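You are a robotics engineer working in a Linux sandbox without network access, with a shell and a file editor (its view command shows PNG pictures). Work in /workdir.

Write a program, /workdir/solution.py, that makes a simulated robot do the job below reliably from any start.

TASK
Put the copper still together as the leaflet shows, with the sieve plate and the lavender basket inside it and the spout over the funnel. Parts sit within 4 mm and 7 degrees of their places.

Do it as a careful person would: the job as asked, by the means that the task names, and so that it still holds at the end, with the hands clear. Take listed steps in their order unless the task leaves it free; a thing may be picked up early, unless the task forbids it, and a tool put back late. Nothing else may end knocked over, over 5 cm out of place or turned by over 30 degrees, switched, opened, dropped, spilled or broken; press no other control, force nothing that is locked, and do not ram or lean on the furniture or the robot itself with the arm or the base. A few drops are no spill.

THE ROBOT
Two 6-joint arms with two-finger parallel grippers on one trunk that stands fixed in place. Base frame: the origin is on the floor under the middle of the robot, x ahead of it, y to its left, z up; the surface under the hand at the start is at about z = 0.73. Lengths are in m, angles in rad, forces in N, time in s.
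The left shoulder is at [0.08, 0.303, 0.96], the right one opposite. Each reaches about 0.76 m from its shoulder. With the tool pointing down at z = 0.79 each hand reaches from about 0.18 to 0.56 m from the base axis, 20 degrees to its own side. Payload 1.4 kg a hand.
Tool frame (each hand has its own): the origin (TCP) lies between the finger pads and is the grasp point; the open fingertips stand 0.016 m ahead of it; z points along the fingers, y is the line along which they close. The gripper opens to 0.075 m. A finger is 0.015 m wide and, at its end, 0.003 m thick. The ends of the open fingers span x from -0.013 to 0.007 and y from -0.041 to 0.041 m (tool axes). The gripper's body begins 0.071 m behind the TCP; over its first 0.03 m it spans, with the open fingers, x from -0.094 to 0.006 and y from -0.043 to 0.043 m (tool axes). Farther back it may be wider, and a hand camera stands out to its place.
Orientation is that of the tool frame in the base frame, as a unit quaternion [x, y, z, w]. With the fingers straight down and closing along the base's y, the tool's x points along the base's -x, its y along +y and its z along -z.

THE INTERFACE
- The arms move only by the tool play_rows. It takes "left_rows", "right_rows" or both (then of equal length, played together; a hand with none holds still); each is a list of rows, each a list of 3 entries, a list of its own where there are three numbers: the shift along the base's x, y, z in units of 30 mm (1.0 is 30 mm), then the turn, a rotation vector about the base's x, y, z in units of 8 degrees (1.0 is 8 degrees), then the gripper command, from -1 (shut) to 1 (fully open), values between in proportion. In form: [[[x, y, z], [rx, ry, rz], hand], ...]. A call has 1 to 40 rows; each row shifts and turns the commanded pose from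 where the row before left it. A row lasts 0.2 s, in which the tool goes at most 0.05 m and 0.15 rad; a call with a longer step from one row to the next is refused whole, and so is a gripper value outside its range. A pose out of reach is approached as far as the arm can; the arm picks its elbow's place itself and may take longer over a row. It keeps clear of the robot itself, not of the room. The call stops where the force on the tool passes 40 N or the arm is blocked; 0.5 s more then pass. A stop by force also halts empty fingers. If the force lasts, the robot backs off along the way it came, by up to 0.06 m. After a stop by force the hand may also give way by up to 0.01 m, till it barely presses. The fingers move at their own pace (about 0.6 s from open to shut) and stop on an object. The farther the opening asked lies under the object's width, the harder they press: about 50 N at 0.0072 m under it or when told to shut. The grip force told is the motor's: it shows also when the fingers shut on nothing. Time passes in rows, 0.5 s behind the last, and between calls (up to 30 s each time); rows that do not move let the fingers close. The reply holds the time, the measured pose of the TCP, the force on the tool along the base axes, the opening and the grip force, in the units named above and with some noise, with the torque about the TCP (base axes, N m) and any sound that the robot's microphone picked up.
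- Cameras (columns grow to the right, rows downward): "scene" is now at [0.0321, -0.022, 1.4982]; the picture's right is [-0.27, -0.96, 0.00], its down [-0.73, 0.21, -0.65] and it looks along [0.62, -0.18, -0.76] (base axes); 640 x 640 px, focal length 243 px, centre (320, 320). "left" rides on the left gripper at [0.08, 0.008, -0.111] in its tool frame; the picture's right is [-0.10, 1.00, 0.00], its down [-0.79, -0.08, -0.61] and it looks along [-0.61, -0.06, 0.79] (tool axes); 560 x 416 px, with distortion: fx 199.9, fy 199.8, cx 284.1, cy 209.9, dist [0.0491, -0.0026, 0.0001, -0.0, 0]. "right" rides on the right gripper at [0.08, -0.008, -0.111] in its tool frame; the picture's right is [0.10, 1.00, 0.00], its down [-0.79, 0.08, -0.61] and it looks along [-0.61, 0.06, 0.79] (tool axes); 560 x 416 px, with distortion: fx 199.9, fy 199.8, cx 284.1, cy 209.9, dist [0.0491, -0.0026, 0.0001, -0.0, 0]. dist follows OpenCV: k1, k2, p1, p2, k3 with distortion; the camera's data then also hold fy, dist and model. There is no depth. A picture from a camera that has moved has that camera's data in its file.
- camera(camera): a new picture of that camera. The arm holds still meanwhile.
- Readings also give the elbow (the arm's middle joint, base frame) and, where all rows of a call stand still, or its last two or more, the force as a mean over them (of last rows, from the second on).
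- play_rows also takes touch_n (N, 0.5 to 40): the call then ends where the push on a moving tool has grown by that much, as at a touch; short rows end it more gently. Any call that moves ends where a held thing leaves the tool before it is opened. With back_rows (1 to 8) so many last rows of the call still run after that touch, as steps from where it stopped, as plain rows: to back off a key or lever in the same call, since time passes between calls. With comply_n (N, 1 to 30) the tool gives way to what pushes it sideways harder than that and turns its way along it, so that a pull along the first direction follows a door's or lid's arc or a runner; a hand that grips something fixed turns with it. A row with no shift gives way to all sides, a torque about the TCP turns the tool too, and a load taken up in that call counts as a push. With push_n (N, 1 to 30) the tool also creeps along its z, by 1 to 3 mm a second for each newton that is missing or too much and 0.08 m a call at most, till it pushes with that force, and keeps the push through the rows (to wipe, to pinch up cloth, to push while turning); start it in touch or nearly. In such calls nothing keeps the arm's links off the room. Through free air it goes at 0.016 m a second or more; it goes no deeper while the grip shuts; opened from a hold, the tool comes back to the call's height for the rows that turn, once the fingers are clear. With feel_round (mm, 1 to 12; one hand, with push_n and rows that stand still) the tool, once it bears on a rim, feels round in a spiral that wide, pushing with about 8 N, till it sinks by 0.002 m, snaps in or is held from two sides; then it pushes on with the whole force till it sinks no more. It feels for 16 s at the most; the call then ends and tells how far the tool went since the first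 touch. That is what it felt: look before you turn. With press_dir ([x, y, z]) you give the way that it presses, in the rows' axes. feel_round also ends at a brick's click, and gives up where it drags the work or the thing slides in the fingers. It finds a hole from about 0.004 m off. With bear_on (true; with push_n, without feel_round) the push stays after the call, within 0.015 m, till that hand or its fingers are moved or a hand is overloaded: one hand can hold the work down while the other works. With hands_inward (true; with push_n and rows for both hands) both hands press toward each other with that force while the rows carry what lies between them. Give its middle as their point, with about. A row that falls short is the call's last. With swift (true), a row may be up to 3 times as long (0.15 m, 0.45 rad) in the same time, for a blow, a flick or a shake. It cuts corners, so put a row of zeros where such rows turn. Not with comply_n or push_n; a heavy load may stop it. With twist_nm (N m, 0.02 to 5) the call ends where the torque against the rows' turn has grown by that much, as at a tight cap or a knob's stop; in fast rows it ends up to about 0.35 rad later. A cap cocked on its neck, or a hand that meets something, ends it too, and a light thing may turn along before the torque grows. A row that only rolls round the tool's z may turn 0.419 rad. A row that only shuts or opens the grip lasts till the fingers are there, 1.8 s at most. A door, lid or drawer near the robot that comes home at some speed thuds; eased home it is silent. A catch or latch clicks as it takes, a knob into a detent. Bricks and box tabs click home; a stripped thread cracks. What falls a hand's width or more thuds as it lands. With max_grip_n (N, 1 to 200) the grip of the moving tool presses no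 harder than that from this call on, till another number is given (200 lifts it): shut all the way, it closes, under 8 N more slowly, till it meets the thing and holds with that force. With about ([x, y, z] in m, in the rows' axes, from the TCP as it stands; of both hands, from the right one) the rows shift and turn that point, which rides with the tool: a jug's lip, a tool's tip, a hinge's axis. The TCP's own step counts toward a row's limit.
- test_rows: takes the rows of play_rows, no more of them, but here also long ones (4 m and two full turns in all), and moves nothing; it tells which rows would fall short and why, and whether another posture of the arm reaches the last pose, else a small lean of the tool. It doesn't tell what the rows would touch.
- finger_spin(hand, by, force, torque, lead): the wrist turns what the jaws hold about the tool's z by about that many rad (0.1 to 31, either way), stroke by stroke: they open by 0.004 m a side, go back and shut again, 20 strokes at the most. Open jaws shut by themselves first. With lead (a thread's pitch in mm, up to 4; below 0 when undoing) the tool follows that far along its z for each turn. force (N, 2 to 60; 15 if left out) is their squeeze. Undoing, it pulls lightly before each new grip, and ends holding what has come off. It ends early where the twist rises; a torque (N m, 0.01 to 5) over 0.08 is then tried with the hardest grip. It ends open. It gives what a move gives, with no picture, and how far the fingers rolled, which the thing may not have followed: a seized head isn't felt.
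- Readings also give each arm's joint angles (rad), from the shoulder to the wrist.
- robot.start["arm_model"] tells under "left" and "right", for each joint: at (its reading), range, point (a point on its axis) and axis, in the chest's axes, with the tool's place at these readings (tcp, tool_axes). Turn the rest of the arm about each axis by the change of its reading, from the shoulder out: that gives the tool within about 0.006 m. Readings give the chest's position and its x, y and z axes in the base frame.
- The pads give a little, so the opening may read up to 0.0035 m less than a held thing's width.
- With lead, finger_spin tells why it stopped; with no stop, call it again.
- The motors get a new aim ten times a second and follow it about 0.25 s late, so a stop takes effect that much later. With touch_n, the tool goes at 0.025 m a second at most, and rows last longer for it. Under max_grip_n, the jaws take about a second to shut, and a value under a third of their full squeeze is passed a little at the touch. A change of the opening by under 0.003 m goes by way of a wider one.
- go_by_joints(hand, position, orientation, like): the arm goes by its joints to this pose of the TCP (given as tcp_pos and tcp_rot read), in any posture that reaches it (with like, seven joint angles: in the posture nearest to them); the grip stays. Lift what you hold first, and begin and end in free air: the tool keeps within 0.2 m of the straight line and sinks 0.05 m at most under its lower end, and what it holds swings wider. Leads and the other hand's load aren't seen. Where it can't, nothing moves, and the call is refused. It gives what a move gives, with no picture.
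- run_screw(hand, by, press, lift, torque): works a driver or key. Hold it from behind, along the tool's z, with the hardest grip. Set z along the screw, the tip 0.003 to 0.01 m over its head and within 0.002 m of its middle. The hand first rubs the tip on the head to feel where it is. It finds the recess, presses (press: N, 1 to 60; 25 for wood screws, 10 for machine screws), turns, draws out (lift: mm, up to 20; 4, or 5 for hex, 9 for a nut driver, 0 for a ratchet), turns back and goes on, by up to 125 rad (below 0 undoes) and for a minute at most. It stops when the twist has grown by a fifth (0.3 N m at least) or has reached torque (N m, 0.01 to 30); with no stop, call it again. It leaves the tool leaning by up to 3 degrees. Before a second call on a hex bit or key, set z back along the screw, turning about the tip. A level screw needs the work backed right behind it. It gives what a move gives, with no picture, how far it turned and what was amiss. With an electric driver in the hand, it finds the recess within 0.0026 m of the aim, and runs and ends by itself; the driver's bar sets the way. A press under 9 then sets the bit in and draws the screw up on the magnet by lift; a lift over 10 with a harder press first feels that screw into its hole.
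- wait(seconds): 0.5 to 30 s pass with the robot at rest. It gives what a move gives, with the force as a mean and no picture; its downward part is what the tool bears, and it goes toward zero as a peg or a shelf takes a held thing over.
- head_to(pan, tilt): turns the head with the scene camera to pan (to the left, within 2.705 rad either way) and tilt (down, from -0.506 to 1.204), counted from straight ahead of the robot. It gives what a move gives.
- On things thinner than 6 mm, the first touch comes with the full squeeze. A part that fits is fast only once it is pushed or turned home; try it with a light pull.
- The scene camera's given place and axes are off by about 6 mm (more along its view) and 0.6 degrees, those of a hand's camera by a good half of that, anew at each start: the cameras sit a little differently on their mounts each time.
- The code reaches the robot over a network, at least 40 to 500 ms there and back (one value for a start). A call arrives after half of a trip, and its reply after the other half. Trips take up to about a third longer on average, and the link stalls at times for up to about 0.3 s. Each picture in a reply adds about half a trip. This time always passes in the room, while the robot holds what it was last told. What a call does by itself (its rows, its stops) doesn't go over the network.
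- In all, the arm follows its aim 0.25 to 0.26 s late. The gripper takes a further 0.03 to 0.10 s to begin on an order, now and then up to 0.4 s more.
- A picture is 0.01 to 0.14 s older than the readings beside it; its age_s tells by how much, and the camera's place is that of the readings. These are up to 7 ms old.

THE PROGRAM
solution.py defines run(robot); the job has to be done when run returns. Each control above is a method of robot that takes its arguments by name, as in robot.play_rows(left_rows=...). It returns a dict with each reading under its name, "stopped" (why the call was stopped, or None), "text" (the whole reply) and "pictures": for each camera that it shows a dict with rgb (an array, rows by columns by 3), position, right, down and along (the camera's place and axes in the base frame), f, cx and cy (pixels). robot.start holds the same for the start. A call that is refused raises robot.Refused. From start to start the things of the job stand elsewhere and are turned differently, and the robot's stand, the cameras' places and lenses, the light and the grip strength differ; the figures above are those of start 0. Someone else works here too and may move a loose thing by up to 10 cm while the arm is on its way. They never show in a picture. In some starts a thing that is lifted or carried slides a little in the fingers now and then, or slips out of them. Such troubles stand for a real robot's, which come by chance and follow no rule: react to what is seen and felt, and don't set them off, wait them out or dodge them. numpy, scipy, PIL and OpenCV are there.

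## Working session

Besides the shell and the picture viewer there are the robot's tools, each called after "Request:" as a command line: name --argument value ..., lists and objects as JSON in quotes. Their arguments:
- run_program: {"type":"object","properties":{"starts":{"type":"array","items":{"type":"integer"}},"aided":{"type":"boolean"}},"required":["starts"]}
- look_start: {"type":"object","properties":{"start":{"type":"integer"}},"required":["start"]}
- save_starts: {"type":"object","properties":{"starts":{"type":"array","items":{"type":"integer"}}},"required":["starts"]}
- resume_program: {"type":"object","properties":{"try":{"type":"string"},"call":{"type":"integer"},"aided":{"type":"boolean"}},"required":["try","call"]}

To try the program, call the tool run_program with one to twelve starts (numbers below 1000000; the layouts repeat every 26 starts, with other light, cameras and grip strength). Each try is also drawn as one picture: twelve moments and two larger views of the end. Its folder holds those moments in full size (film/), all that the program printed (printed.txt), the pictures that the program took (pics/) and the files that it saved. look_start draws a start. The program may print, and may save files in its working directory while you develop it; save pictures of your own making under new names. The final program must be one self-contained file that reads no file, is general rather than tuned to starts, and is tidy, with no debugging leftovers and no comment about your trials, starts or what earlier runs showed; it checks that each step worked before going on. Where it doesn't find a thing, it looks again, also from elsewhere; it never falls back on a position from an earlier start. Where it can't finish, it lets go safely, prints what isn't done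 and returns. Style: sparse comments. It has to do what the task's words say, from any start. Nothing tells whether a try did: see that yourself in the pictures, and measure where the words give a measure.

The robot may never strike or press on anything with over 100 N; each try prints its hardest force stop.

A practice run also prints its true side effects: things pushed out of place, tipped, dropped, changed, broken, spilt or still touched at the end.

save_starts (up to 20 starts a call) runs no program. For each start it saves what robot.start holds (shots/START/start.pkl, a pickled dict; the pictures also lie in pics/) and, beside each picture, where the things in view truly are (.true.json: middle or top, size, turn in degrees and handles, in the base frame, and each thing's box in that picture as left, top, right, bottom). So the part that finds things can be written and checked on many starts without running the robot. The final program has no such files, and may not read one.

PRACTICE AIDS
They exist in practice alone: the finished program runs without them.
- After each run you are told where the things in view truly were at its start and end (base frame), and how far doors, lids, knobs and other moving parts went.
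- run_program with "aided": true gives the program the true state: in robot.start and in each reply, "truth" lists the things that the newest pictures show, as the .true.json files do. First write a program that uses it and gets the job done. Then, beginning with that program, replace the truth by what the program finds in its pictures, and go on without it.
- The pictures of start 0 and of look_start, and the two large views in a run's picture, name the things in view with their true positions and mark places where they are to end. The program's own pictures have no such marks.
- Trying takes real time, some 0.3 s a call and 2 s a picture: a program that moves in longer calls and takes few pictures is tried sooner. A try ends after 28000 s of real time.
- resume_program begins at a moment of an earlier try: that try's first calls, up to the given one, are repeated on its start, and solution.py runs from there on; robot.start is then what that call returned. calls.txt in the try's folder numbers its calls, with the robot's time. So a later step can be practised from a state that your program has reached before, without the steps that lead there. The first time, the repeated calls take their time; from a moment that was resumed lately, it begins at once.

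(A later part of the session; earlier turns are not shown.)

```bash
cd /workdir; cat src/f_rig.py src/g_find.py
```

```text
# ---------------------------------------------------------------- the robot

def from_quaternion(q):
    return rot(2 * np.arctan2(norm(q[:3]), q[3]) * unit(np.array(q[:3], float)))


class Rig:
    """The robot's controls. All moves are relative to the last reading, which also updates the belief."""

    def __init__(self, robot, belief):
        self.robot, self.belief, self.reading = robot, belief, {}
        self.opening, self.offsets = {hand: OPEN for hand in HANDS}, {hand: [] for hand in HANDS}
        self.take(robot.start)

    def take(self, reply):
        self.reading.update(reply)
        for hand in HANDS:
            offset = np.median(self.offsets[hand] or [np.zeros(6)], axis=0)
            self.belief.advance(hand, inverse(hand, nudged(self.read_pose(hand), offset))[0])
        return reply.get('stopped')

    def read_pose(self, hand):
        return frame(self.reading[hand + '_tcp_pos'], from_quaternion(self.reading[hand + '_tcp_rot']))

    def width(self, hand):
        return self.reading[hand + '_grip_width']

    def push(self, hand):
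        return self.reading.get(hand + '_mean force', self.reading[hand + '_contact_force'])[2]

    def pose(self, hand):
        return forward(hand, self.belief.q[hand])

    def play(self, hand, poses, still=2, **options):
        """Leads the hand through poses, one a row. Returns why it was stopped, if it was."""
        poses = [self.pose(hand), *poses]
        steps = [difference(b, a) for a, b in zip(poses, poses[1:])] + [np.zeros(6)] * still
        grip = float(np.clip(2 * self.opening[hand] / OPEN - 1, -1, 1))
        rows = [[(s[:3] / 0.03).tolist(), (s[3:] / (8 * DEG)).tolist(), grip] for s in steps]
        for first in range(0, len(rows), 40):
            try:
                stopped = self.take(self.robot.play_rows(**{hand + '_rows': rows[first:first + 40]}, **options))
            except self.robot.Refused as refusal:
                stopped = f'refused ({refusal})'
            if stopped:
                return stopped
        return None

    def follow(self, hand, route, pace=0.035):
        """Moves along straight lines in joint space through these readings, easing in and out."""
        route = np.array([self.belief.q[hand], *route])
        leg, t = spread(abs(np.diff(route, axis=0)).max(1) + 1e-9, 0.004)
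        poses = forward(hand, np.vstack([route[:1], route[leg] + np.diff(route, axis=0)[leg] * t[:, None], route[-1:]]))
        turn = norm(np.diff(poses[:, :3, :3], axis=0), axis=(1, 2)) / np.sqrt(2)
        shift = norm(np.diff(poses[:, :3, 3], axis=0), axis=1)
        run = np.r_[0, np.cumsum(np.maximum(shift, turn / 3.3) / pace)]
        speeds = np.minimum(np.arange(int(run[-1]) + 4) + 1, 3)
        marks = np.cumsum(np.minimum(speeds, speeds[::-1]))
        return self.play(hand, poses[np.searchsorted(run, marks / marks[-1] * run[-1]).clip(0, len(run) - 1)])

    def set_opening(self, hand, width, **options):
        self.opening[hand] = width
        return self.play(hand, [], **options)

    def turn_head(self, pan, tilt):
        self.take(self.robot.head_to(pan=pan, tilt=tilt))

    def photo(self, camera):
        """A hand camera's place is the finer reading of its tool, and shows the offset of the other one."""
        view = View(camera, self.robot.camera(camera=camera)['pictures'][camera])
        if camera in HANDS:
            tool = view.told @ inv(MOUNT[camera])
            self.offsets[camera].append(difference(tool, self.read_pose(camera)))
            self.belief.advance(camera, inverse(camera, tool)[0])
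        view.q, view.width = dict(self.belief.q), {hand: self.width(hand) for hand in HANDS}
        return view


# ---------------------------------------------------------------- finding things

SUPPORTS = ('table', 'base', 'boiler board', 'cooler board')
TELLTALES = ({WALNUT}, {COPPER}, {PURPLE, BLUE, BRASS}, {BLACK, PINE, WHITE})


def grid(centre, half, step, levels):
    xs, ys = (c + np.arange(-round(h / step), round(h / step) + 1) * step for c, h in zip(centre, half))
    return np.stack(np.meshgrid(xs, ys, levels, indexing='ij'), -1)


class Clues:
    """What a view offers to a search: edges by direction, colours, and the pixels that nothing explains yet."""

    def __init__(self, view):
        self.view, self.bins = view, view.tint_bins(cv2.blur(view.rgb, (2, 2)) if view.name in HANDS else view.rgb)
        gx, gy = gradients(view)
        xx, xy, yy = dot(gx, gx), dot(gx, gy), dot(gy, gy)
        across = [np.sqrt(np.maximum(c * c * xx + 2 * c * s * xy + s * s * yy, 0)).astype(np.float32)
                  for c, s in turns(2, np.arange(8) * np.pi / 8)[:, :2, 0]]
        strength = (np.maximum(across[d] - 1.5 * across[d - 4], 0) for d in range(8))
        self.edges = np.array([cv2.dilate((255 * e / (e + 10)).astype(np.uint8), np.ones((3, 3))) for e in strength])
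        self.busy = np.clip(np.sqrt(xx + yy) / 15 - 0.3, 0, 1)
        self.green = cv2.blur(LIKENESS[GREEN][self.bins], (5, 5)) > 0.7
        self.free = None

    def explain(self, layout):
        view = self.view
        view.blockers, free = layout, 1 - cv2.dilate(self.green.astype(np.uint8), np.ones((5, 5)))
        for name, shape, T in layout:
            if name in SUPPORTS:
                for p in Outline(view, shape, T, name, 2).pixels:
                    cv2.circle(free, p.round().astype(int), 2, 0, -1)
            if view.may_show(shape, T):
                for hull in shape.hulls[name in SUPPORTS:]:
                    corners = cv2.convexHull(view.project(apply(T, hull))[0].round().astype(np.int32))
                    cv2.fillConvexPoly(free, corners, 0)
                    cv2.polylines(free, [corners], True, 0, 2)
        self.free = free

    def interest(self, shape, points):
        """How much unexplained detail in the shape's colours lies where these points show, and whether they show."""
        colours = next(list(c & shape.colours) for c in TELLTALES if c & shape.colours)
        detail = 1 if WALNUT in colours else self.busy + 0.15 * (1 - LIKENESS[[GREY, PINE]].max(0)[self.bins])
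        image = (LIKENESS[colours].max(0) ** 3)[self.bins] * self.free * detail
        blur = min(shape.radius / 4, 0.01) * self.view.f[0] / (self.view.pose[2, 3] - TABLE + 0.05)
        image, room = (cv2.GaussianBlur(a.astype(np.float32), (0, 0), blur) for a in (image, self.free))
        pixels, inside = self.view.project(points)
        x, y = np.moveaxis(pixels.astype(int) * inside[..., None], -1, 0)
        return np.sqrt(image[y, x] / (room[y, x] + 0.05)), inside * room[y, x]

    def scan(self, shape, T, shifts):
        """The evidence for the shape at each small shift from a pose."""
        outline = Outline(self.view, shape, T, spacing=3, alone=True)
        centre, (width, height) = apply(T, shape.centre), self.view.size
        moves = np.rint(self.view.project(centre + shifts)[0] - self.view.project(centre)[0]).astype(int) @ (1, width)
        on, near, far = ((np.rint(outline.pixels + s * outline.normal).astype(int) @ (1, width) + moves[:, None])
                         .clip(0, width * height - 1) for s in (0, -2, 2))
        direction = np.rint(np.arctan2(*outline.normal.T[::-1]) * 8 / np.pi).astype(int) % 8
        fits = self.edges.reshape(8, -1)[direction, on] / np.float32(255)
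        for at, colour in ((near, outline.rows[:, 12]), (far, outline.rows[:, 13])):
            fits *= 0.15 + 0.85 * LIKENESS[colour.astype(int), self.bins.ravel()[at]]
        return ((fits - 0.2) * self.free.ravel()[on]) @ outline.weight


def fit(shape, T, prior, views):
    """Refines a pose on the edges of several views. Returns it with its support and the number of edges behind that."""
    total, firm = np.zeros(6), np.linalg.inv(prior)
    for reach, blurs in ((6, (3, 2, 1.5)), (3, (1.5, 1, 0.8)), (2, (0.8, 0.7))):
        outlines = [o.search(reach) for o in (Outline(view, shape, T) for view in views) if len(o)]
        slopes, step = [o.jacobian @ lever(apply(T, shape.centre)) for o in outlines], np.zeros(6)
        for blur in blurs:
            H, b = firm.copy(), -firm @ (total + step)
            for outline, J in zip(outlines, slopes):
                sure, miss = outline.match(J @ step, blur)
                H, b = H + 0.5 * (J.T * sure) @ J / blur ** 2, b + 0.5 * (J.T * sure) @ miss / blur ** 2
            step += np.linalg.solve(H, b)
        T, total = nudged(T @ frame(shape.centre), step) @ frame(-shape.centre), total + step
    weight = sum(o.weight.sum() for o in outlines)
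    return T, sum(o.match(J @ step, 0.8)[0].sum() for o, J in zip(outlines, slopes)) / (weight + 10), weight


def seeds(shape, clues, places, count, tried=()):
    """The most promising of these places (x, y, level, 3) for the middle of a shape."""
    values, shares = zip(*(c.interest(shape, places) for c in clues))
    score = (np.sum(np.multiply(values, shares), 0) / (np.sum(shares, 0) + 0.7)).max(2)
    score = cv2.GaussianBlur(score, (0, 0), 70 * shape.radius, borderType=cv2.BORDER_CONSTANT)
    found = []
    while len(found) < count and score.max() > 0:
        best = places[np.unravel_index(score.argmax(), score.shape)][0, :2]
        score[norm(places[:, :, 0, :2] - best, axis=-1) < 0.015 + min(shape.radius / 3, 0.02)] = 0
        if all(norm(best - spot) > 0.008 for spot in tried):
            found.append(best)
    return found


def ground_map(clues, places, worth, unexplained=True):
    """The mean worth of the colours that the views show at these places."""
    total, weight = 0, 0.05
    for clue in clues:
        pixels, inside = clue.view.project(places)
        x, y = np.moveaxis(pixels.astype(int) * inside[..., None], -1, 0)
        counted = clue.free[y, x] | (clue.green[y, x] & (not unexplained))
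        share = inside * counted * 0.3 / norm(places - clue.view.pose[:3, 3], axis=-1)
        total, weight = total + share * worth[clue.bins[y, x]], weight + share
    return total / weight


def best_patch(values, places, half):
    """Middle and rotation of the rectangle that covers the most value on a grid."""
    step, options = norm(places[1, 0] - places[0, 0]), []
    cells = grid((0, 0), [norm(half)] * 2, step, [0])[:, :, 0]
    for R in spins(45, np.pi):
        kernel = (abs(cells @ R)[..., :2] < half).all(-1)
        score = cv2.filter2D(values, -1, kernel / kernel.sum(), borderType=cv2.BORDER_CONSTANT)
        options.append((score.max(), places.reshape(-1, 3)[score.argmax(), :2], R))
    return max(options, key=lambda o: o[0])[1:]


def best_views(clues, point, count):
    def merit(clue):
        pixel, inside = clue.view.project(point)
        x, y = np.clip(pixel.astype(int), 8, clue.view.size - 8)
        return inside * (0.02 + clue.free[y - 8:y + 8, x - 8:x + 8].mean()) / norm(point - clue.view.pose[:3, 3])
    return [c for c in sorted(clues, key=merit, reverse=True)[:count] if merit(c) > 0]


def candidates(shape, clues, spots, rotations, floors, prior, keep, looks=5):
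    """Fitted poses near these spots, as (support, edges, pose), best first."""
    reach, step = (0.012 + shape.radius / 5, 0.002) if shape.radius < 0.1 else (0.024, 0.004)
    rough, corners = [], np.vstack(shape.hulls)
    for spot in spots:
        shifts = grid((0, 0), (reach, reach), step, floors(spot)).reshape(-1, 3)
        views = best_views(clues, np.r_[spot, TABLE + shape.centre[2]], 3 if shape.radius < 0.1 else 4)
        for R in rotations if views else ():
            T = frame(np.r_[spot - (R @ shape.centre)[:2], TABLE - (corners @ R[2]).min()], R)
            score = sum(c.scan(shape, T, shifts) for c in views)
            rough.append((score.max(), shifted(T, shifts[score.argmax()])))
    rough.sort(key=lambda r: -r[0])
    tried, fitted = [], []
    for score, T in rough:
        if len(tried) < keep and not any(norm(difference(T, U) * (1, 1, 1, 0.02, 0.02, 0.02)) < 0.007 for U in tried):
            tried.append(T)
            views = [c.view for c in best_views(clues, apply(T, shape.centre), looks)]
            T, support, weight = fit(shape, T, prior, views)
            fitted.append((support, weight, T))
    return sorted(fitted, key=lambda f: -f[0])
```

```bash
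cd /workdir; cat src/h_world.py
```

```text
# ---------------------------------------------------------------- the world as believed

DEBUG = False  #dev
BOARDS = ('boiler board', 'cooler board')
SURE = 0.42  # share of a thing's edges that a picture must confirm
FLOORS = {'boiler board': (0.012, 0.008), 'cooler board': (0.016, 0.004), 'base': (0.016,)}
SLOTS = {'pillar': (-0.07, -0.105, 0.004), 'swan': (0, 0.112, 0.007)}  # their holders on the cooler board
RECESSES = [(-0.052, 0.092, 0.03), (0.052, 0.092, 0.02), (0.052, -0.005, 0.02)]
HIDDEN_BY = {'burner': 'stove', 'sieve': 'column', 'basket': 'helmet'}
WOBBLY = ('funnel', 'thermometer')
REVERSIBLE = ('stove', 'pillar')
TOWER = ('stove', 'boiler', 'column', 'helmet')


@functools.cache
def attitudes(name, upright):
    """The rotations in which a part is looked for: standing, or else leaning and lying."""
    if upright:
        return spins(24) if name == 'swan' else spins(6, np.pi / 2) if name == 'pillar' else spins(1)
    if name == 'swan':
        return [R @ side for side in SWAN_SIDES for R in spins(36)]
    return [R @ turns(1, tilt * DEG) for tilt in [20, 40] + rest_tilts(name)[:-1 if name in REVERSIBLE else None]
            for R in spins(max(int(20 * np.sin(tilt * DEG)), 1))]


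def faintness(name, T):
    """The share of its edges that a thing loses in the shadow of what it lies on or in."""
    sunk = name in ('sieve', 'basket') and T[2, 3] > TABLE + 0.09
    return 0.1 * sunk + 0.05 * (name == 'swan' and tilt_of(T) > 1)


def straightened(shape, T):
    return frame(apply(T, shape.centre), turns(2, yaw_of(T))) @ frame(-shape.centre)


def spun(name, target, like):
    """The target pose, turned as the part's symmetry allows to come nearest to another pose."""
    ways, spin = PARTS[name].ways, yaw_of(inv(target) @ like)
    return target @ flat(0, 0, 0, spin - (wrap(spin, 2 * np.pi / ways) if ways else 0))


def bearers(name):
    return [PARTS[name].parent] + ['coil'] * (name == 'swan')


def drawn(name):
    """A part's place on the base by the drawing."""
    return drawn(PARTS[name].parent) + PARTS[name].seat if name in PARTS else np.zeros(3)


class World:
    def __init__(self):
        self.belief, self.cloth, self.seated, self.misses = Belief(), np.zeros((0, 3)), set(), []
        self.log = {}  #dev

    def arm(self, hand):
        return Arm(hand, self.belief.stand(hand))

    def layout(self, view):
        """Name, shape and pose of all that a view may show. A name that ends in a colon only hides things."""
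        belief = self.belief
        return [(name, SHAPES[name], belief.world(name)) for name in belief.pose] + self.robot_layout(view)

    def robot_layout(self, view):
        layout = [('platform:', PLATFORM, np.eye(4))]
        for hand in HANDS:
            T, own = self.belief.tool(hand), view.name == hand
            layout += [(f'{hand}:{side}' if own else ':', shape, T @ frame(Y * side * view.width[hand] / 2))
                       for side, shape in FINGERS.items()] + [(':', PALM, T)]
            if not own:
                arm = Tube(limbs(hand, self.belief.joints(hand)) / MM, LIMB_RADIUS / MM, ANY)
                layout += [(':', CAMERAS[hand], T), (':', Shape(arm, step=0.06), np.eye(4))]
        return layout

    def observe(self, view):
        """Fits the belief to a picture. Where that leaves most of it unexplained, the arm may not be as believed."""
        belief, before = self.belief, copy.deepcopy(vars(self.belief))
        view.seen = belief.observe(view, self.layout)
        if view.name in HANDS and self.clarity(view.seen) < 0.48:
            first = dict(vars(belief)), dict(vars(view))
            vars(belief).update(before)
            belief.loosen(view.name, ARM_UPSET)
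            view.seen = belief.observe(view, self.layout)
            print('relock %.2f -> %.2f' % (self.clarity(first[1]['seen']), self.clarity(view.seen))) if DEBUG else 0  #dev
            if not max(self.clarity(first[1]['seen']) + 0.1, 0.52) < self.clarity(view.seen) < 1:
                vars(belief).update(first[0])
                vars(view).update(first[1])
        view.fixed = [entry for entry in view.blockers if ':' in entry[0] or entry[0] in belief.holder]

    def clarity(self, seen):
        """The share of the resting things' edges that was found; 1 if there are too few to judge by."""
        resting_ = [value for name, value in seen.items() if ':' not in name and name not in self.belief.holder]
        support, edges = np.reshape(resting_, (-1, 2)).T
        return support @ edges / edges.sum() if edges.sum() - edges.max(initial=0) > 50 else 1

    def find_lean(self, name, view):
        """A top-heavy part may have tipped to any side in its seat."""
        belief, shape = self.belief, SHAPES[name]
        view.pose, view.blockers = belief.camera(view), [entry for entry in self.layout(view) if entry[0] != name]
        T = belief.pose[name]
        A = lever(T[:3, 3] - apply(T, shape.centre))
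        starts = [T] + [nudged(T, np.r_[0, 0, 0, 7 * DEG * R[0]]) for R in spins(8)]
        fits = [fit(shape, U, A @ resting(1, 1, 0.5, 2) @ A.T, [view]) for U in starts]
        belief.pose[name] = max(fits, key=lambda f: f[1] - 0.2 * norm(difference(f[0], T)))[0]

    def review(self, views):
        """Goes through the pictures again, now that more is known of what they show. The fingers come first."""
        belief, now = self.belief, dict(self.belief.q)
        belief.forget_certainty()
        for name, T in belief.pose.items():
            belief.reset(name, self.doubt(name, T))
        for view in [view for view in views if view.name in HANDS][::2]:
            belief.observe(view, self.robot_layout)
        for view in views:
            for hand in HANDS:
                belief.advance(hand, view.q[hand])
            self.observe(view)
        for hand in HANDS:
            belief.advance(hand, now[hand])

    @staticmethod
    def doubt(name, T):
        if name not in PARTS:
            return resting(15, 3)
        return resting(3, 10, 2) if tilt_of(T) < 1e-3 else loose(3, 8)

    def explain(self, clues, without=()):
        things = [(n, SHAPES[n], T) for n, T in self.belief.pose.items() if n not in (*without, *self.belief.holder)]
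        for clue in clues:
            clue.explain(things + clue.view.fixed)

    def places(self, step, heights):
        return grid(self.belief.pose['table'][:2, 3] - (0.07, 0), (0.28, 0.53), step, TABLE + np.array(heights))

    def find_fixtures(self, clues, names=('table', 'base', 'leaflet')):
        """Finds those of these large things that are not known yet, and tells whether all are known now."""
        belief = self.belief
        for name in [name for name in names if name not in belief.pose]:
            self.explain(clues)
            if name == 'table':
                spots, rotations = grid((0.55, -0.15), (0.2, 0.3), 0.05, [0]).reshape(-1, 3)[:, :2], spins(1)
            elif 'table' not in belief.pose:
                break
            elif name == 'leaflet':
                spots = grid(belief.pose['table'][:2, 3] + (0.2, -0.1), (0.1, 0.3), 0.05, [0]).reshape(-1, 3)[:, :2]
                rotations = turns(2, np.arange(-120, -59, 6) * DEG)
            else:
                spots, rotations = seeds(SHAPES[name], clues, self.places(0.005, [0.014]), 5), spins(60)
            found = candidates(SHAPES[name], clues, spots, rotations, lambda spot: [0], resting(10, 4), 5)
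            if found and found[0][0] > (SURE if name != 'table' else 0.2):
                belief.put(name, flat(*found[0][2][:2, 3], TABLE, yaw_of(found[0][2])), resting(15, 3))
        return all(name in belief.pose for name in names)

    def refit_leaflet(self, clues):
        """From one side alone, a printed line may have been taken for the leaflet's edge."""
        pose, views = self.belief.pose, [clue.view for clue in clues]
        if 'leaflet' in pose:
            self.explain(clues, ['leaflet'])
            starts = pose['leaflet'] @ frame(np.outer(np.arange(-3, 4) * 0.01, Y))
            T = max((fit(SHAPES['leaflet'], T, resting(10, 3), views) for T in starts), key=lambda f: f[1])[0]
            pose['leaflet'] = flat(*T[:2, 3], TABLE, yaw_of(T))

    def follow_base(self):
        """The base was found in a new place: what is seated on it has gone along."""
        belief = self.belief
        if 'base' in belief.last_seen:
            move = belief.pose['base'] @ inv(belief.last_seen.pop('base'))
            for name in self.seated & self.resting_parts().keys():
                belief.put(name, move @ belief.pose[name], loose(3, 1))

    def find_boards(self, clues):
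        self.explain(clues, BOARDS)
        places = self.places(0.005, [0.014])[:, :, 0]
        wood = ground_map(clues, places, LIKENESS[PINE] - LIKENESS[GREY])
        left = places[..., 1] > self.belief.pose['table'][1, 3]
        for name, side in zip(BOARDS, (left, ~left)):
            spot, R = best_patch(wood * side, places, (0.1, 0.145))
            rotations = [R @ turns(2, (half + a) * DEG) for half in (0, 180) for a in (-3, 0, 3)]
            found = candidates(SHAPES[name], clues, [spot], rotations, lambda spot: [0], resting(10, 4), 4, 8)
            if found and found[0][0] > SURE:
                ways = [flat(*found[0][2][:2, 3], TABLE, yaw_of(found[0][2]) + half) for half in (0, np.pi)]
                self.belief.put(name, max(ways, key=lambda T: self.holders_filled(T, clues)), resting(15, 3))

    @staticmethod
    def holders_filled(board, clues):
        """The evidence for parts in the holders of a board at this pose, which tells its ends apart."""
        evidence = 0
        for name, slot in SLOTS.items():
            T = board @ frame(slot)
            views = [c.view for c in best_views(clues, T[:3, 3] + 0.04 * Z, 5)]
            evidence += fit(SHAPES[name], T, resting(4, 3, 2), views)[1]
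        return evidence

    def homes(self, name):
        """The holder and the seat in which a part may be."""
        pose = self.belief.pose
        slot = [apply(pose['cooler board'], np.array(SLOTS[name]))] if name in SLOTS and 'cooler board' in pose else []
        return slot + ([self.goal(name)[:3, 3]] if self.ready_for(name) else [])

    def floors(self, name, spot):
        """The heights above the table at which a part may stand near a spot."""
        heights, inside = [home[2] - TABLE for home in self.homes(name) if norm(home[:2] - spot) < 0.03], False
        for board in FLOORS.keys() & self.belief.pose.keys():
            beyond = (abs(apply(inv(self.belief.pose[board]), np.r_[spot, 0])) - SHAPES[board].cloud.max(0))[:2].max()
            heights += FLOORS[board] * int(beyond < 0.025)
            inside |= beyond < -0.025
        return sorted(set(heights + [0] * (not inside)))

    def collides(self, name, T):
        if self.ready_for(name) and norm(self.goal(name)[:3, 3] - T[:3, 3]) < 0.02:
            return False
        points, pose = apply(T, SHAPES[name].cloud[::7]), self.belief.pose
        if any(SHAPES[n].pieces[0].distance(apply(inv(pose[n]) @ T, SHAPES[name].centre)) < 2 * MM
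               for n in FLOORS if n in pose):
            return True
        return any(norm(apply(U, SHAPES[n].centre) - points.mean(0)) < 0.1
                   and (SHAPES[n].distance(apply(inv(U), points)) < -2 * MM).mean() > 0.05
                   for n, U in self.resting_parts().items() if n != name)

    def polish(self, name, T, clues):
        """Fits a part once more, finds the bucket's spout, and sets it straight if it seems to stand."""
        shape = SHAPES[name]
        clues = best_views(clues, apply(T, shape.centre), 6)
        if name == 'bucket':
            options = [T @ frame(R=R) for R in spins(60)]
            T = max(options, key=lambda U: sum(c.scan(shape, U, np.zeros((1, 3)))[0] for c in clues))
        views = [c.view for c in clues]
        T, support, _ = fit(shape, T, loose(3, 10), views)
        if name == 'swan' and tilt_of(T) > 20 * DEG:
            T, support = self.refit_swan(T, views)
        if tilt_of(T) < 20 * DEG:
            U, standing, _ = fit(shape, straightened(shape, T), resting(3, 10, 3), views)
            if standing > support - 0.04 or tilt_of(T) < 4 * DEG:
                return straightened(shape, U), standing
        return T, support

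    def refit_swan(self, T, views):
        """A fallen swan neck also nearly fits when slid along its bow or sunk into its shadow."""
        shape, bow = SHAPES['swan'], frame((-0.019, 0, 0.002))
        for angles in (np.arange(-18, 19, 6), (-3, 0, 3)):
            slid = T @ bow @ frame(R=turns(1, np.array(angles) * DEG)) @ inv(bow)
            lying = [toppled('swan', U) for U in slid]
            lying = [shifted(U, (TABLE + floor - apply(U, shape.cloud)[:, 2].min()) * Z)
                     for U in lying for floor in self.floors('swan', apply(U, shape.centre)[:2])]
            fits = [fit(shape, U, loose(3, 6), views) for U in [*slid, *lying]]
            T, support, _ = max(fits, key=lambda f: f[1] * np.sqrt(f[2]))
        return T, support

    def find_parts(self, names, clues, least=0.0):
        """Accepts the clearest finds first, so that their pixels no longer mislead the search for the rest."""
        belief, tried, pool = self.belief, {(name, upright): [] for name in names for upright in (True, False)}, []
        for upright, count, bar in ((True, 2, 0.56), (True, 2, 0.56), (True, 3, 0.53), (False, 2, 0.5), (True, 6, 0.47),
                                    (False, 3, 0.44), (False, 3, 0.38)):
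            missing = [name for name in names if name not in belief.pose and bar > least]
            if missing:
                self.explain(clues)
            for name in missing:
                shape, before = TUB if name == 'bucket' else SHAPES[name], tried[name, upright]
                spots = [] if before else [home[:2] for home in self.homes(name)]
                if not (spots and upright and name in SLOTS):
                    heights = shape.centre[2] + np.array([0, 0.014] if upright else [-0.01, 0.004])
                    spots += seeds(shape, clues, self.places(0.005, heights), count, before)
                before += spots
                found = candidates(shape, clues, spots, attitudes(name, upright), functools.partial(self.floors, name),
                                   loose(3, 6 if upright else 12), count + 1)
                pool += [(support, self.distrust(name, T), name, T) for support, _, T in found if support > 0.3]
            for support, distrust, name, T in sorted(pool, key=lambda entry: entry[1] - entry[0]):
                wanted = name in missing and name not in belief.pose
                if wanted and support - distrust > bar - 0.08 and not self.collides(name, T):
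                    T, better = self.polish(name, T, clues)
                    if max(support, better) - distrust > bar:
                        belief.put(name, T, self.doubt(name, T))
                        self.log[name] = (support, better, bar)  #dev

    def distrust(self, name, T):
        """Grows each time that a closer look did not show the part at this place."""
        misses = sum(n == name and norm(apply(T - U, SHAPES[n].centre)) < 0.015 for n, U in self.misses)
        return 0.05 * misses - faintness(name, T)

    def find_cloth(self, clues):
        """Models green cloth as a mound over its footprint."""
        self.explain(clues)
        places = self.places(0.003, [0.01])[:, :, 0]
        green = ground_map(clues, places, LIKENESS[GREEN] ** 2, False) > 0.5
        green = cv2.morphologyEx(green.astype(np.uint8), cv2.MORPH_OPEN, np.ones((5, 5)))
        depth = cv2.distanceTransform(green, cv2.DIST_L2, 3)
        self.cloth = (places + Z * np.minimum(0.003 * 1.6 * depth, 0.11)[..., None])[depth > 0]

    def terrain(self, without=(), floor=TABLE):
        """The obstacles. What was lost from sight may still be about where it was."""
        belief = self.belief
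        points = [apply(T, SHAPES[name].cloud) for name, T in (dict(self.misses) | belief.pose).items()
                  if name not in (*without, 'table', *belief.holder)]
        y = belief.pose['table'][1, 3] if 'table' in belief.pose else -0.03
        trunk = np.array(rectangle(-0.03, 0, 0.11, 0.09)), 2
        wall = np.array(rectangle(0.35, y - 0.62, 0.55, 0.05)), 2
        cabinet = np.array(rectangle(0.45, y + 0.7, 0.45, 0.05)), 0.95
        return Terrain(np.vstack(points + [self.cloth]), [trunk, wall, cabinet], floor)

    def free_spots(self, name, terrain, count=14):
        """Level spots with room for a part, well spread, away from the base and the table's edge."""
        belief, reach = self.belief, SHAPES[name].radius
        spots = grid(belief.pose['table'][:2, 3], (0.31, 0.49), 0.01, [0]).reshape(-1, 3)
        ring = np.vstack([spins(16)[:, 0] * r for r in np.linspace(0, 0.8 * reach + 0.006, 6)])
        heights = terrain.layers[0, terrain.cells(spots[:, None] + ring)]
        spots[:, 2] = heights[:, 0]
        good = (np.ptp(heights, axis=1) < MM) & (spots[:, 2] < TABLE + 0.02)
        good &= SHAPES['base'].distance(apply(inv(belief.pose['base']), spots)) > reach + 0.02
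        for x, y, r in RECESSES * ('boiler board' in belief.pose):
            for side in (1, -1):
                good &= norm(spots - apply(belief.pose['boiler board'], side * np.array([x, y, 0])), axis=1) > r + reach
        spots = spots[good & (np.min([norm(spots - root(hand), axis=1) for hand in HANDS], 0) < 0.58)]
        room = terrain.room(spots * (1, 1, 0) + (TABLE + 0.051) * Z)
        merit = room - 0.05 * norm(spots[:, :2] - (0.38, -0.05), axis=1)
        chosen = []
        while len(chosen) < count and len(spots):
            chosen.append(spots[merit.argmax()])
            far = norm(spots - chosen[-1], axis=1) > 0.06
            spots, merit = spots[far], merit[far]
        return chosen

    def swivels(self, terrain):
        """Poses of the swan neck with its inlet on the holder's post and its outlet in the hole or on level ground."""
        slot, inlet = self.belief.pose['cooler board'] @ frame(SLOTS['swan']), frame((-0.06, 0, 0.065))
        poses, cloud = [slot], SHAPES['swan'].cloud
        for R in spins(12)[1:]:
            pivot = slot @ inlet @ frame(R=R)
            ground = terrain.layers[0, terrain.cells(apply(pivot, 0.12 * X + 0.016 * spins(8)[:, 0]))]
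            T = pivot @ frame(R=turns(1, (slot[2, 3] - ground.max()) / 0.12)) @ inv(inlet)
            clear = terrain.room(apply(T, cloud[(cloud[:, 0] > -0.04) & (cloud[:, 2] > 9 * MM)])).min() > 6 * MM
            on_table = (abs(apply(T, 0.06 * X) - self.belief.pose['table'][:3, 3])[:2] < (0.32, 0.5)).all()
            poses += [T] * int(np.ptp(ground) < MM and ground.max() < TABLE + 0.02 and clear and on_table)
        return poses

    def stopovers(self, name, T, terrain, shunned=None):
        """Batches of ways to put a part down for a while, as its poses at release and at rest, the plainest first."""
        def away(point):
            return shunned is None or norm((point - shunned)[:2]) > 0.14

        def way(release, rest, R, spot):
            pose = standing(name, R @ release, spot)
            return pose, pose if rest is release else standing(name, R @ rest, spot)

        if name == 'swan' and 'cooler board' in self.belief.pose:
            yield [(pose, pose) for pose in self.swivels(terrain) if away(pose[:3, 3])]
        spots = [spot for spot in self.free_spots(name, terrain) if away(spot)]
        for group in relay_attitudes(name, T):
            for some in [spots[:5], spots[5:]] if sum(yaws for _, _, yaws in group) > 8 else [spots]:
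                yield [way(release, rest, R, spot)
                       for release, rest, yaws in group for spot in some for R in spins(yaws)]

    def plan(self, name, wanted, shunned=None, whim=0, without=()):
        """The next carry of a part: with room to spare if that goes well enough, else tight or by a makeshift grip."""
        T, terrain, plans = self.belief.pose[name], self.terrain([name, *without]), []
        goal, arms = self.goal(name) if wanted else None, [self.arm(hand) for hand in HANDS]
        for makeshift, spare in itertools.product((False, True)[:2 - len(without)], (ROOMY, TIGHT)):
            stopovers = self.stopovers(name, T, terrain, shunned)
            plan = plan_transfer(grasps_of(name, makeshift), T, goal, arms, terrain, stopovers, spare, whim)
            plans += [plan._replace(cost=plan.cost + 4 * (spare == TIGHT))] if plan else []
            if any(plan.cost < (30 if spare == ROOMY and not makeshift else 45) for plan in plans):
                break
            T = T @ flat(0, 0, 0, 0 if PARTS[name].ways else np.pi / AROUND)
        return min(plans, key=lambda plan: plan.cost, default=None)

    def crowder(self, name):
        """The nearest loose part without which this one could be taken."""
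        parts = self.resting_parts()
        distances = {n: norm((T - parts[name])[:2, 3]) for n, T in parts.items() if n != name and n not in self.seated}
        return next((n for n in sorted(distances, key=distances.get)[:3] if self.plan(name, True, without=[n])), None)

    def resting_parts(self):
        return {name: T for name, T in self.belief.pose.items() if name in PARTS and name not in self.belief.holder}

    def ready_for(self, name):
        return 'base' in self.belief.pose and all(self.in_place(n) for n in bearers(name) if n != 'base')

    def seat(self, name):
        """Where a part belongs on the parts under it."""
        pose, part = self.belief.pose, PARTS[name]
        yaw, parent = yaw_of(pose['base']), pose[part.parent]
        if name == 'swan':
            inlet, outlet = apply(parent, 0.056 * Z), apply(pose['coil'], 0.078 * Z)
            return flat(*(inlet + outlet)[:2] / 2, parent[2, 3] + part.seat[2], np.arctan2(*(outlet - inlet)[1::-1]))
        if name == 'bucket':
            yaw += wrap(yaw_of(parent) - yaw, np.pi / 2) / 2
        return flat(*apply(parent, part.seat), yaw)

    def astray(self, name, T):
        return (T[:3, 3] - apply(self.belief.pose['base'], drawn(name))) * (1, 1, 0)

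    def goal(self, name):
        """A part's seat, whose play is used to get back towards the drawing."""
        seat = self.seat(name)
        astray = self.astray(name, seat) * (name in (*TOWER, 'sieve', 'basket', 'funnel'))
        return shifted(seat, -unit(astray) * min(0.7 * norm(astray), 0.9 * MM))

    def misfit(self, name):
        """The twist from a part's seat to where it is, about its middle."""
        T, centre = self.belief.world(name), frame(SHAPES[name].centre)
        return difference(T @ centre, spun(name, self.seat(name), T) @ centre)

    def fault(self, name):
        """How far a part is from its seat and from the drawing, as a share of what is allowed."""
        off, astray = self.misfit(name), self.astray(name, self.belief.world(name))
        return max(norm(off[:3]) / (3.5 * MM), norm(off[3:]) / DEG / (4.5 if name in WOBBLY else 6),
                   norm(astray) / MM / (3.2 if name in TOWER else 4.5))

    def in_place(self, name):
        return name in self.seated and name in self.resting_parts() and self.ready_for(name) and self.fault(name) < 1.6

    def inside(self, name):
        """Whether a part seems to be down in its seat, rather than beside it or on its rim."""
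        off = self.misfit(name)
        return norm(off[:2]) < 5 * MM and abs(off[2]) < 2.8 * MM and norm(off[3:]) < (12 if name in WOBBLY else 5) * DEG

    def settle(self, name, limit=1.0):
        """A part that is seen to stand about straight stands exactly so, in its seat or on a known floor."""
        T = self.belief.pose[name]
        self.seated.discard(name)
        if self.ready_for(name) and self.inside(name):
            noise = resting(0.7, 99, 0.4, 5) if name in WOBBLY else resting(2, 99, 0.4, 0.7)
            self.belief.expect(name, spun(name, self.seat(name), T), noise, PARTS[name].parent)
            if self.fault(name) < limit:
                self.seated.add(name)
        elif tilt_of(T) < 2.5 * DEG:
            holders = [home[2] for home in self.homes(name) if norm(home - T[:3, 3]) < 0.008]
            z = min(holders or TABLE + np.array(self.floors(name, T[:2, 3])), key=lambda z: abs(z - T[2, 3]))
            if holders or abs(z - T[2, 3]) < 2.5 * MM:
                self.belief.expect(name, flat(*T[:2, 3], z, yaw_of(T)), resting(99, 99, 0.3, 0.3))

    def covered(self, name):
        """Whether a seated part bears or hides a later one, which then vouches for it."""
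        later = [n for n in PARTS if name in bearers(n) or HIDDEN_BY.get(name) == n]
        return name in self.seated and any(map(self.in_place, later))

    def blocker(self, name):
        """The highest of the later parts that stand over this part or over its seat."""
        parts, order = self.resting_parts(), list(PARTS)
        own = [apply(T, SHAPES[name].cloud[::5]) for T in (self.belief.world(name), self.goal(name))]
        zone = Terrain(np.vstack(own) * (1, 1, -1), floor=-9)
        clouds = {n: apply(T, SHAPES[n].cloud[::5]) for n, T in parts.items() if order.index(n) > order.index(name)}
        over = [n for n, cloud in clouds.items() if (cloud[:, 2] > -zone.layers[1, zone.cells(cloud)]).any()]
        return max(over, key=lambda n: clouds[n][:, 2].max(), default=None)
```

```bash
cd /workdir; cat src/i_plan.py
```

```text
# ---------------------------------------------------------------- obstacles and paths

CELL, RINGS = 2 * MM, (0, 1, 2, 3, 5, 8, 12, 18, 24, 28, 32, 36)
NOTHING, EFFORT = np.zeros((0, 3)), np.array([1, 1, 0.8, 0.5, 0.5, 0.3])
PARK = {hand: np.array([0.1 * side, -0.45, 2.05, 1.3, 0, 0]) for hand, side in HANDS.items()}


class Terrain:
    """A height map of points and slabs. What is clear of it is also clear all the way up."""

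    def __init__(self, points, slabs=(), floor=TABLE):
        corners = np.vstack([points[:, :2]] + [outline for outline, _ in slabs])
        self.low, self.floor = corners.min(0) - 0.08, floor
        self.size = ((corners.max(0) + 0.08 - self.low) / CELL).astype(int)
        heights = np.full(self.size, floor, np.float32)
        np.maximum.at(heights.ravel(), self.cells(points), points[:, 2])
        heights = cv2.morphologyEx(heights, cv2.MORPH_CLOSE, np.ones((3, 3)))
        for outline, top in slabs:
            cells = ((outline - self.low) / CELL).astype(np.int32)[:, ::-1]
            inside = cv2.fillConvexPoly(np.zeros(self.size, np.uint8), cells, 1)
            heights[(inside > 0) & (heights < top)] = top
        self.layers = np.empty((len(RINGS), heights.size), np.float32)
        for k in range(RINGS[-1] + 1):
            if k in RINGS:
                self.layers[RINGS.index(k)] = heights.ravel()
            kernel = cv2.getStructuringElement(cv2.MORPH_RECT if k % 2 else cv2.MORPH_CROSS, (3, 3))
            heights = cv2.dilate(heights, kernel)

    def cells(self, points):
        x, y = (((points[..., k] - self.low[k]) / CELL).astype(np.int32).clip(0, self.size[k] - 1) for k in (0, 1))
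        return x * self.size[1] + y

    def room(self, points, rings=len(RINGS)):
        """At least so far are these points from everything."""
        cells, z = self.cells(points), points[..., 2].astype(np.float32)
        room = np.minimum(z - self.layers[0, cells], RINGS[rings - 1] * CELL)
        for k in range(1, rings):
            room = np.minimum(room, np.maximum(z - self.layers[k, cells], RINGS[k - 1] * CELL))
        (_, _, under), (front, side, top) = PLATFORM.cloud.min(0), PLATFORM.cloud.max(0)
        beside = np.maximum(points[..., 0] - front, abs(points[..., 1]) - side)
        beyond = np.maximum(beside, np.maximum(z - top, under - z))
        return np.minimum(room, beyond)

    def lift(self, points, ring):
        """How far these points must rise to be above all that lies within a ring's reach of them."""
        return max((self.layers[ring, self.cells(points)] - points[:, 2]).max(), 0)


@functools.cache
def probes(hand, *widths):
    """Points on a gripper that opens to these widths, with the room that each must keep."""
    cloud = FINGERS[1].cloud
    corners = FINGERS[1].pieces[0].corners
    tip = np.vstack([corners, *np.linspace(corners[1:4:2], corners[5::2], 9)[1:-1],
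                     thinned(cloud[cloud[:, 2] > -0.012], 9 * MM)])
    shank = np.vstack([p.corners for p in FINGERS[1].pieces[1:]] + [thinned(cloud[cloud[:, 2] < -0.012], 0.016)])
    finger_points = np.vstack([tip + Y * w / 2 for w in widths] + [np.unique(shank, axis=0) + Y * max(widths) / 2])
    body = np.vstack([PALM.cloud[PALM.cloud[:, 2] > -0.15], CAMERAS[hand].cloud])
    points = np.vstack([finger_points, finger_points * (1, -1, 1), thinned(body, 0.024), PALM.pieces[0].corners,
                        CAMERAS[hand].pieces[0].corners])
    return points, np.interp(-points[:, 2], (-0.005, 0.03, 0.07), (1.5 * MM, 4 * MM, 8 * MM))


def bulk(hand, q):
    """Centres of spheres that cover a gripper roughly."""
    return apply(forward(hand, q), np.array([[0, 0, -0.01], [0.05, 0, -0.11], [-0.01, 0, -0.08], [-0.07, 0, -0.08]]))


class Arm:
    """An arm where it is believed to be mounted, for planning in true joint angles."""

    def __init__(self, hand, stand):
        self.hand, self.stand = hand, stand

    def tool(self, q):
        return self.stand @ forward(self.hand, q)

    def joints(self, T):
        return inverse(self.hand, inv(self.stand) @ T)

    def link_room(self, terrain, q):
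        """Room between the links and the terrain, the arm's own shoulder and the other arm, which is parked."""
        hand, idle = self.hand, other(self.hand)
        points, gripper, links = chain(hand, q)[0], bulk(hand, q), limbs(hand, q)
        own = segment_distance(gripper, points[..., :2, :] - [0.1 * Z, 0 * Z], points[..., 1:3, :]).min((-1, -2)) - 0.1
        parked = np.vstack([bulk(idle, PARK[idle]), limbs(idle, PARK[idle])[::2]])
        apart = norm(np.concatenate([gripper, links[..., -3:, :]], -2)[..., None, :] - parked, axis=-1).min((-1, -2))
        ahead = dot(points[..., 4, :] - root(hand), turns(2, q[..., 0])[..., 0]) - 0.08
        return np.min([terrain.room(apply(self.stand, links)).min(-1) - LIMB_RADIUS, own, apart - 0.14, ahead], 0)

    def room(self, terrain, q, width, load=NOTHING):
        """Room round the whole arm. `load` holds points in the tool's frame."""
        points, keep = probes(self.hand, round(width, 3))
        points, keep = np.vstack([points, load]), np.r_[keep, np.full(len(load), 2 * MM)]
        return np.minimum((terrain.room(apply(self.tool(q), points), 8) - keep).min(-1), self.link_room(terrain, q))

    def hover(self, terrain, T, width, load=NOTHING):
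        """The lowest pose straight above this one from which the arm can travel."""
        poses = shifted(T, np.outer(np.arange(0.02, 0.125, 0.005), Z))
        q, margin = self.joints(poses)
        room = np.minimum(self.room(terrain, q, width, load), 0.018)
        worse = (margin < 0.04) | ((room < 0) & (np.maximum.accumulate(room) > 0))
        return poses[np.where(np.cumsum(worse), -1, room).argmax()]

    def route(self, terrain, start, goal, width, load=NOTHING, wanted=0.014):
        """Joint positions that lead to the goal with room to spare, or None."""
        ends = np.array([start, goal])
        tools, at_ends = self.tool(ends), np.minimum(self.room(terrain, ends, width, load), wanted) - 2.5 * MM

        def clear(a, b):
            q = np.linspace(a, b, int(abs(b - a).max() / 0.025) + 2)
            away = norm(self.tool(q)[:, None, :3, 3] - tools[:, :3, 3], axis=2)
            return (self.room(terrain, q, width, load) >= np.minimum(wanted, (at_ends + 0.15 * away).min(1))).all()

        if clear(start, goal):
            return [goal]
        rng = np.random.default_rng(0)
        shifts = np.vstack([np.outer([0.03, 0.06, 0.1, 0.15], Z), rng.normal(size=(100, 3)) * 0.05 + 0.04 * Z])
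        between = rng.dirichlet((1, 1, 0.5), 500) @ [start, goal, PARK[self.hand]]
        between += rng.normal(size=(500, 6)) * (0.2, 0.3, 0.3, 0.3, 0.2, 0.3) - (0, 0.15, 0.1, 0, 0, 0)
        nodes = np.vstack([self.joints(shifted(tools[:, None], shifts))[0].reshape(-1, 6), between, PARK[self.hand]])
        nodes = nodes[(nodes > LOWEST + 0.1).all(1) & (nodes < HIGHEST - 0.1).all(1) & (nodes[:, 2] > 0.65)]
        nodes = np.vstack([ends, nodes[self.room(terrain, nodes, width, load) > wanted + 2 * MM]])
        lengths, checked = norm((nodes[:, None] - nodes) * EFFORT, axis=2) + 0.15, set()
        for _ in range(400):
            path, before = [0], dijkstra(lengths, indices=1, return_predecessors=True)[1]
            if before[0] < 0:
                break
            while path[-1] != 1:
                path.append(before[path[-1]])
            legs = set(zip(path, path[1:]))
            blocked = [leg for leg in legs - checked if not clear(*nodes[list(leg)])]
            if not blocked:
                return nodes[path[1:]]
            checked |= legs
            for a, b in blocked:
                lengths[a, b] = lengths[b, a] = 0
        if wanted > 0.01 and terrain.floor == TABLE:
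            return self.route(terrain, start, goal, width, load, wanted / 2)
        return None


# ---------------------------------------------------------------- grasps and relays

AROUND = 24
ROOMY, TIGHT = 0.018, 0.0105  # how much wider than a part the fingers come down
LET_GO = 2 / 3  # the share of that by which they open again
TOPPLY = ('funnel', 'thermometer', 'pillar')
Carry = collections.namedtuple('Carry', 'cost hand grasp axis width spare target final')


class Grasps:
    """Tool poses in a part's frame, one row of them round the grip's axis for each place, depth and lean."""

    def __init__(self, name, makeshift):
        self.name, self.ways = name, PARTS[name].ways or AROUND
        depths = np.array([1, 5.5, 10] + [11.8] * makeshift) * MM
        grips = [(grip, 0) for grip in PARTS[name].grips]
        grips += [(grip, 3) for grip in MAKESHIFT_GRIPS.get(name, []) if makeshift]
        rows = [row for grip, penalty in grips for row in self.rows(*grip, depths, penalty)]
        self.poses, self.cost, self.width, self.axis = map(np.array, zip(*rows))

    def rows(self, a, b, width, depths, penalty):
        a, b = (end * MM * Z if np.isscalar(end) else np.array(end) * MM for end in (a, b))
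        axis, length, width = frame(a, aligning(Z, unit(b - a))), norm(b - a), width * MM
        cloud, around = thinned(SHAPES[self.name].cloud, 4 * MM), np.arange(AROUND) * 2 * np.pi / AROUND
        sites = [length / 2] if length < 0.012 else np.linspace(4 * MM, length - 4 * MM, int(length / 0.015) + 2)
        for site, depth, lean in itertools.product(sites, depths, np.arange(-130, 131, 10) * DEG):
            poses = axis @ frame(site * Z, pointing(around, lean)) @ frame(-depth * Z)
            x, _, z = apply(inv(poses[0]), np.linspace(a, b, 30)).T
            contact = length * ((z < 0.0135) & (z > -0.015) & (x < 0.005) & (x > 0.867 * z - 0.0135)).mean()
            near = cloud[norm(cloud - poses[0, :3, 3], axis=1) < 0.07]
            near = apply(inv(poses if self.ways == 1 else poses[:1]), near)
            near[..., 1] = abs(near[..., 1]) - width / 2
            pinched = np.min([p.distance(near).min(-1) for p in FINGERS[1].pieces[:2]], 0) < -1.2 * MM
            cost = np.where(pinched, np.inf, np.zeros(AROUND))
            cost += penalty + 2.5 * max(1 - contact / 0.014, 0) + 3 * (depth > 0.011)
            if self.ways == 4:
                cost += np.where(np.arange(AROUND) % 6, np.inf, 60 * site)
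            if contact > 3.5 * MM and np.isfinite(cost).any():
                yield poses, cost, width, np.array([a, b])

    def room(self, terrain, hand, tools, rows, widths):
        room = np.zeros(len(tools))
        for width in set(self.width[rows]):
            points, keep = probes(hand, *(min(width + w, OPEN) for w in widths))
            these = np.flatnonzero(self.width[rows] == width)
            for some in np.array_split(these, len(these) // 400 + 1):
                room[some] = (terrain.room(apply(tools[some], points), 6) - keep).min(1, initial=1)
        return room

    def own_cost(self, R, spare):
        """What each grasp costs wherever the part rests in this rotation, the fingers coming straight down."""
        cloud, tools = apply(frame(X, R), SHAPES[self.name].cloud), frame(X, R) @ self.poses
        lean = np.arccos(-tools[..., 2, 2].clip(-1, 1))
        cost = self.cost + (lean / (45 * DEG)) ** 2 + (tools[..., 2, 1] / 0.4) ** 2
        if R[2, 2] > 0.99:
            overhead = tools[..., 2, :3] @ unit(MOUNT['right'][:3, 3] * (1, 0, 1))
            cost += np.interp(overhead, np.cos([32 * DEG, 10 * DEG]), (0, 4))
        cost[(lean > 95 * DEG) | (abs(tools[..., 2, 1]) > 0.65)] = np.inf
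        if not PARTS[self.name].ways and R[2, 2] > 0.9999:
            row = np.flatnonzero(np.isfinite(cost[:, 0]))
            which, picks = row, tools[row, 0]
        else:
            which = np.nonzero(np.isfinite(cost))
            row, picks = which[0], tools[which]
        extra = tightness(self.room(Terrain(cloud, floor=-1), 'right', picks, row, [spare]) + 1.5 * MM)
        cost[which] += extra[:, None] if which is row else extra
        return cost

    def costs(self, arms, terrain, T, own, spare, rise):
        """The cost of every grasp for each arm with the part at T: (arms, rows, around)."""
        costs = np.full((len(arms), *own.shape), np.inf, np.float32)
        row, column = np.nonzero(np.isfinite(own))
        tools = T @ self.poses[row, column]
        for k, arm in enumerate(arms):
            q, margin = arm.joints(np.array([tools, shifted(tools, rise * Z)]))
            margin = margin.min(0)
            good = np.flatnonzero(margin > (0.07 if spare > TIGHT else 0.035))
            room = self.room(terrain, arm.hand, tools[good], row[good], [0, spare])
            if T[0, 3] < 0.38:
                low, high = (self.room(terrain, arm.hand, shifted(tools[good], up * Z), row[good], [spare])
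                             for up in (0.015, 0.04))
                room = np.minimum(room, np.minimum(low, np.maximum(high, -MM)))
            room = np.minimum(room, arm.link_room(terrain, q[:, good]).min(0) / 2)
            which = row[good], column[good]
            costs[k][which] = own[which] + tightness(room) + strain(q[0, good], margin[good])
        return costs

    def folded(self, costs):
        """The least cost among grasps that the part's symmetry makes alike."""
        return costs.reshape(2, -1, self.ways, AROUND // self.ways).min(2)


def strain(q, margin):
    return 3 * np.exp(-margin / 0.15) + 0.15 * dot(q[:, 4:], q[:, 4:])


def tightness(room):
    return np.where(room > -1.2 * MM, 4 * np.exp(-np.maximum(room, -0.01) / (2.5 * MM)) + 8 * (room < 0), np.inf)


grasps_of = functools.lru_cache(3)(Grasps)


def standing(name, R, spot):
    """The pose of a part in this rotation with its middle over a spot and its lowest point on it."""
    shape = SHAPES[name]
    return frame(spot - np.r_[(R @ shape.centre)[:2], (np.vstack(shape.hulls) @ R[2]).min()], R)


def plan_transfer(grasps, T, goal, arms, terrain, stopovers, spare, whim):
    """The next carry that brings a part nearer to its goal, if need be by way of one or two stopovers."""
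    name = grasps.name
    own = functools.cache(lambda up, spare: grasps.own_cost(aligning(unit(np.array(up)), Z), spare))

    def costs(pose, spare, rise=0.03):
        return grasps.costs(arms, terrain, pose, own(tuple(pose[2, :3].round(2)), spare), spare, rise)

    def step(target, put, cost, final):
        k, row, fold = np.unravel_index((first + grasps.folded(put)).argmin(), first.shape)
        a, b = (fold + c[k, row, fold::first.shape[2]].argmin() * first.shape[2] for c in (take, put))
        target = target @ flat(0, 0, 0, (b - a) * 2 * np.pi / AROUND)
        grasp = T @ grasps.poses[row, a]
        return Carry(cost, arms[k].hand, grasp, grasps.axis[row], grasps.width[row], spare, target, final)

    take = costs(T, spare)
    take += whim * np.random.default_rng(whim).random(take.shape[:2])[..., None]
    first = grasps.folded(take)
    best, last, stops = (np.inf,), np.zeros_like(first), []
    if goal is not None:
        put = costs(goal, LET_GO * spare, terrain.lift(apply(goal, SHAPES[name].cloud), 3) + 0.02)
        last = grasps.folded(put)
        best = step(goal, put, (first + last).min(), True)
    for batch in stopovers if np.isfinite(first).any() and np.isfinite(last).any() and best[0] > 13 else ():
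        for release, rest in batch:
            put = costs(release, spare)
            again = put if rest is release else costs(rest, spare)
            penalty = (6 if name in TOPPLY else 3) + 2 * (rest is not release)
            stops.append((release, put, grasps.folded(put).ravel() + penalty, grasps.folded(again).ravel()))
        if stops:
            puts, takes = (np.array([stop[k] for stop in stops]) for k in (2, 3))
            onward = (takes + last.ravel()).min(1) if goal is not None else np.zeros(len(stops))
            onward = np.minimum(onward, (takes + (puts + onward[:, None]).min(0)).min(1))
            total = (first.ravel() + puts).min(1) + onward
            if total.min() < best[0]:
                best = step(*stops[total.argmin()][:2], total.min(), False)
        if best[0] < 24:
            break
    return best if np.isfinite(best[0]) else None


@functools.cache
def rolling(name):
    """For each whole degree of tilt, the tilt at which a part comes to rest on level ground."""
    shape, rest = TUB if name == 'bucket' else SHAPES[name], np.arange(181)
    heights = ((shape.cloud.mean(0) - np.vstack(shape.hulls)) @ turns(1, rest * DEG)[:, 2].T).max(0)
    downhill = np.array([min(rest[max(k - 6, 0):k + 7], key=heights.__getitem__) for k in rest])
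    for _ in range(40):
        rest = downhill[rest]
    return rest


def rest_tilts(name):
    return sorted(set(rolling(name)) - {0})


def toppled(name, T):
    """Where a part comes to rest that is let go of at this pose on level ground."""
    shape, tilt = SHAPES[name], tilt_of(T)
    fall = rot(unit(cross(Z, T[:3, 2])) * (rolling(name)[round(tilt / DEG)] * DEG - tilt))
    if name == 'swan':
        fall = aligning(T[:3, :3] @ SWAN_SIDES[int(T[2, 1] < 0)][2], Z)
    return standing(name, fall @ T[:3, :3], np.r_[apply(T, shape.centre)[:2], apply(T, shape.cloud)[:, 2].min()])


def relay_attitudes(name, T):
    """Groups of ways to put a part down for a while: its rotation at release and at rest, and how many yaws to try."""
    fallen = toppled(name, T)
    as_it_is = [(T[:3, :3], fallen[:3, :3], 8)] * int(norm(difference(fallen, T)[3:]) > 5 * DEG)
    if name == 'swan':
        return [[(R, R, 12) for R in SWAN_SIDES], as_it_is]
    upright, rests, ways = np.eye(3), [tilt for tilt in rest_tilts(name) if tilt < 170], PARTS[name].ways
    rolls = spins(4)[1:] if ways == 1 else [upright]
    lying = [turns(1, tilt * DEG) @ R for tilt in rests for R in rolls]
    if ways == 1 and abs(tilt_of(T) - np.pi / 2) < 0.1:
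        lying = [T[:3, :3]]
    falls = [(rest + 0.55 * (np.flatnonzero(rolling(name) == rest)[-1] - rest), rest) for rest in [0] + rests]
    falling = [(turns(1, release * DEG) @ R, turns(1, rest * DEG) @ R, 6) for release, rest in falls for R in rolls
               if rest + 10 < release < tilt_of(T) / DEG]
    return [[(upright, upright, {0: 1, 4: 5, 1: 8}[ways])], [(R, R, 8) for R in lying], falling + as_it_is]
```

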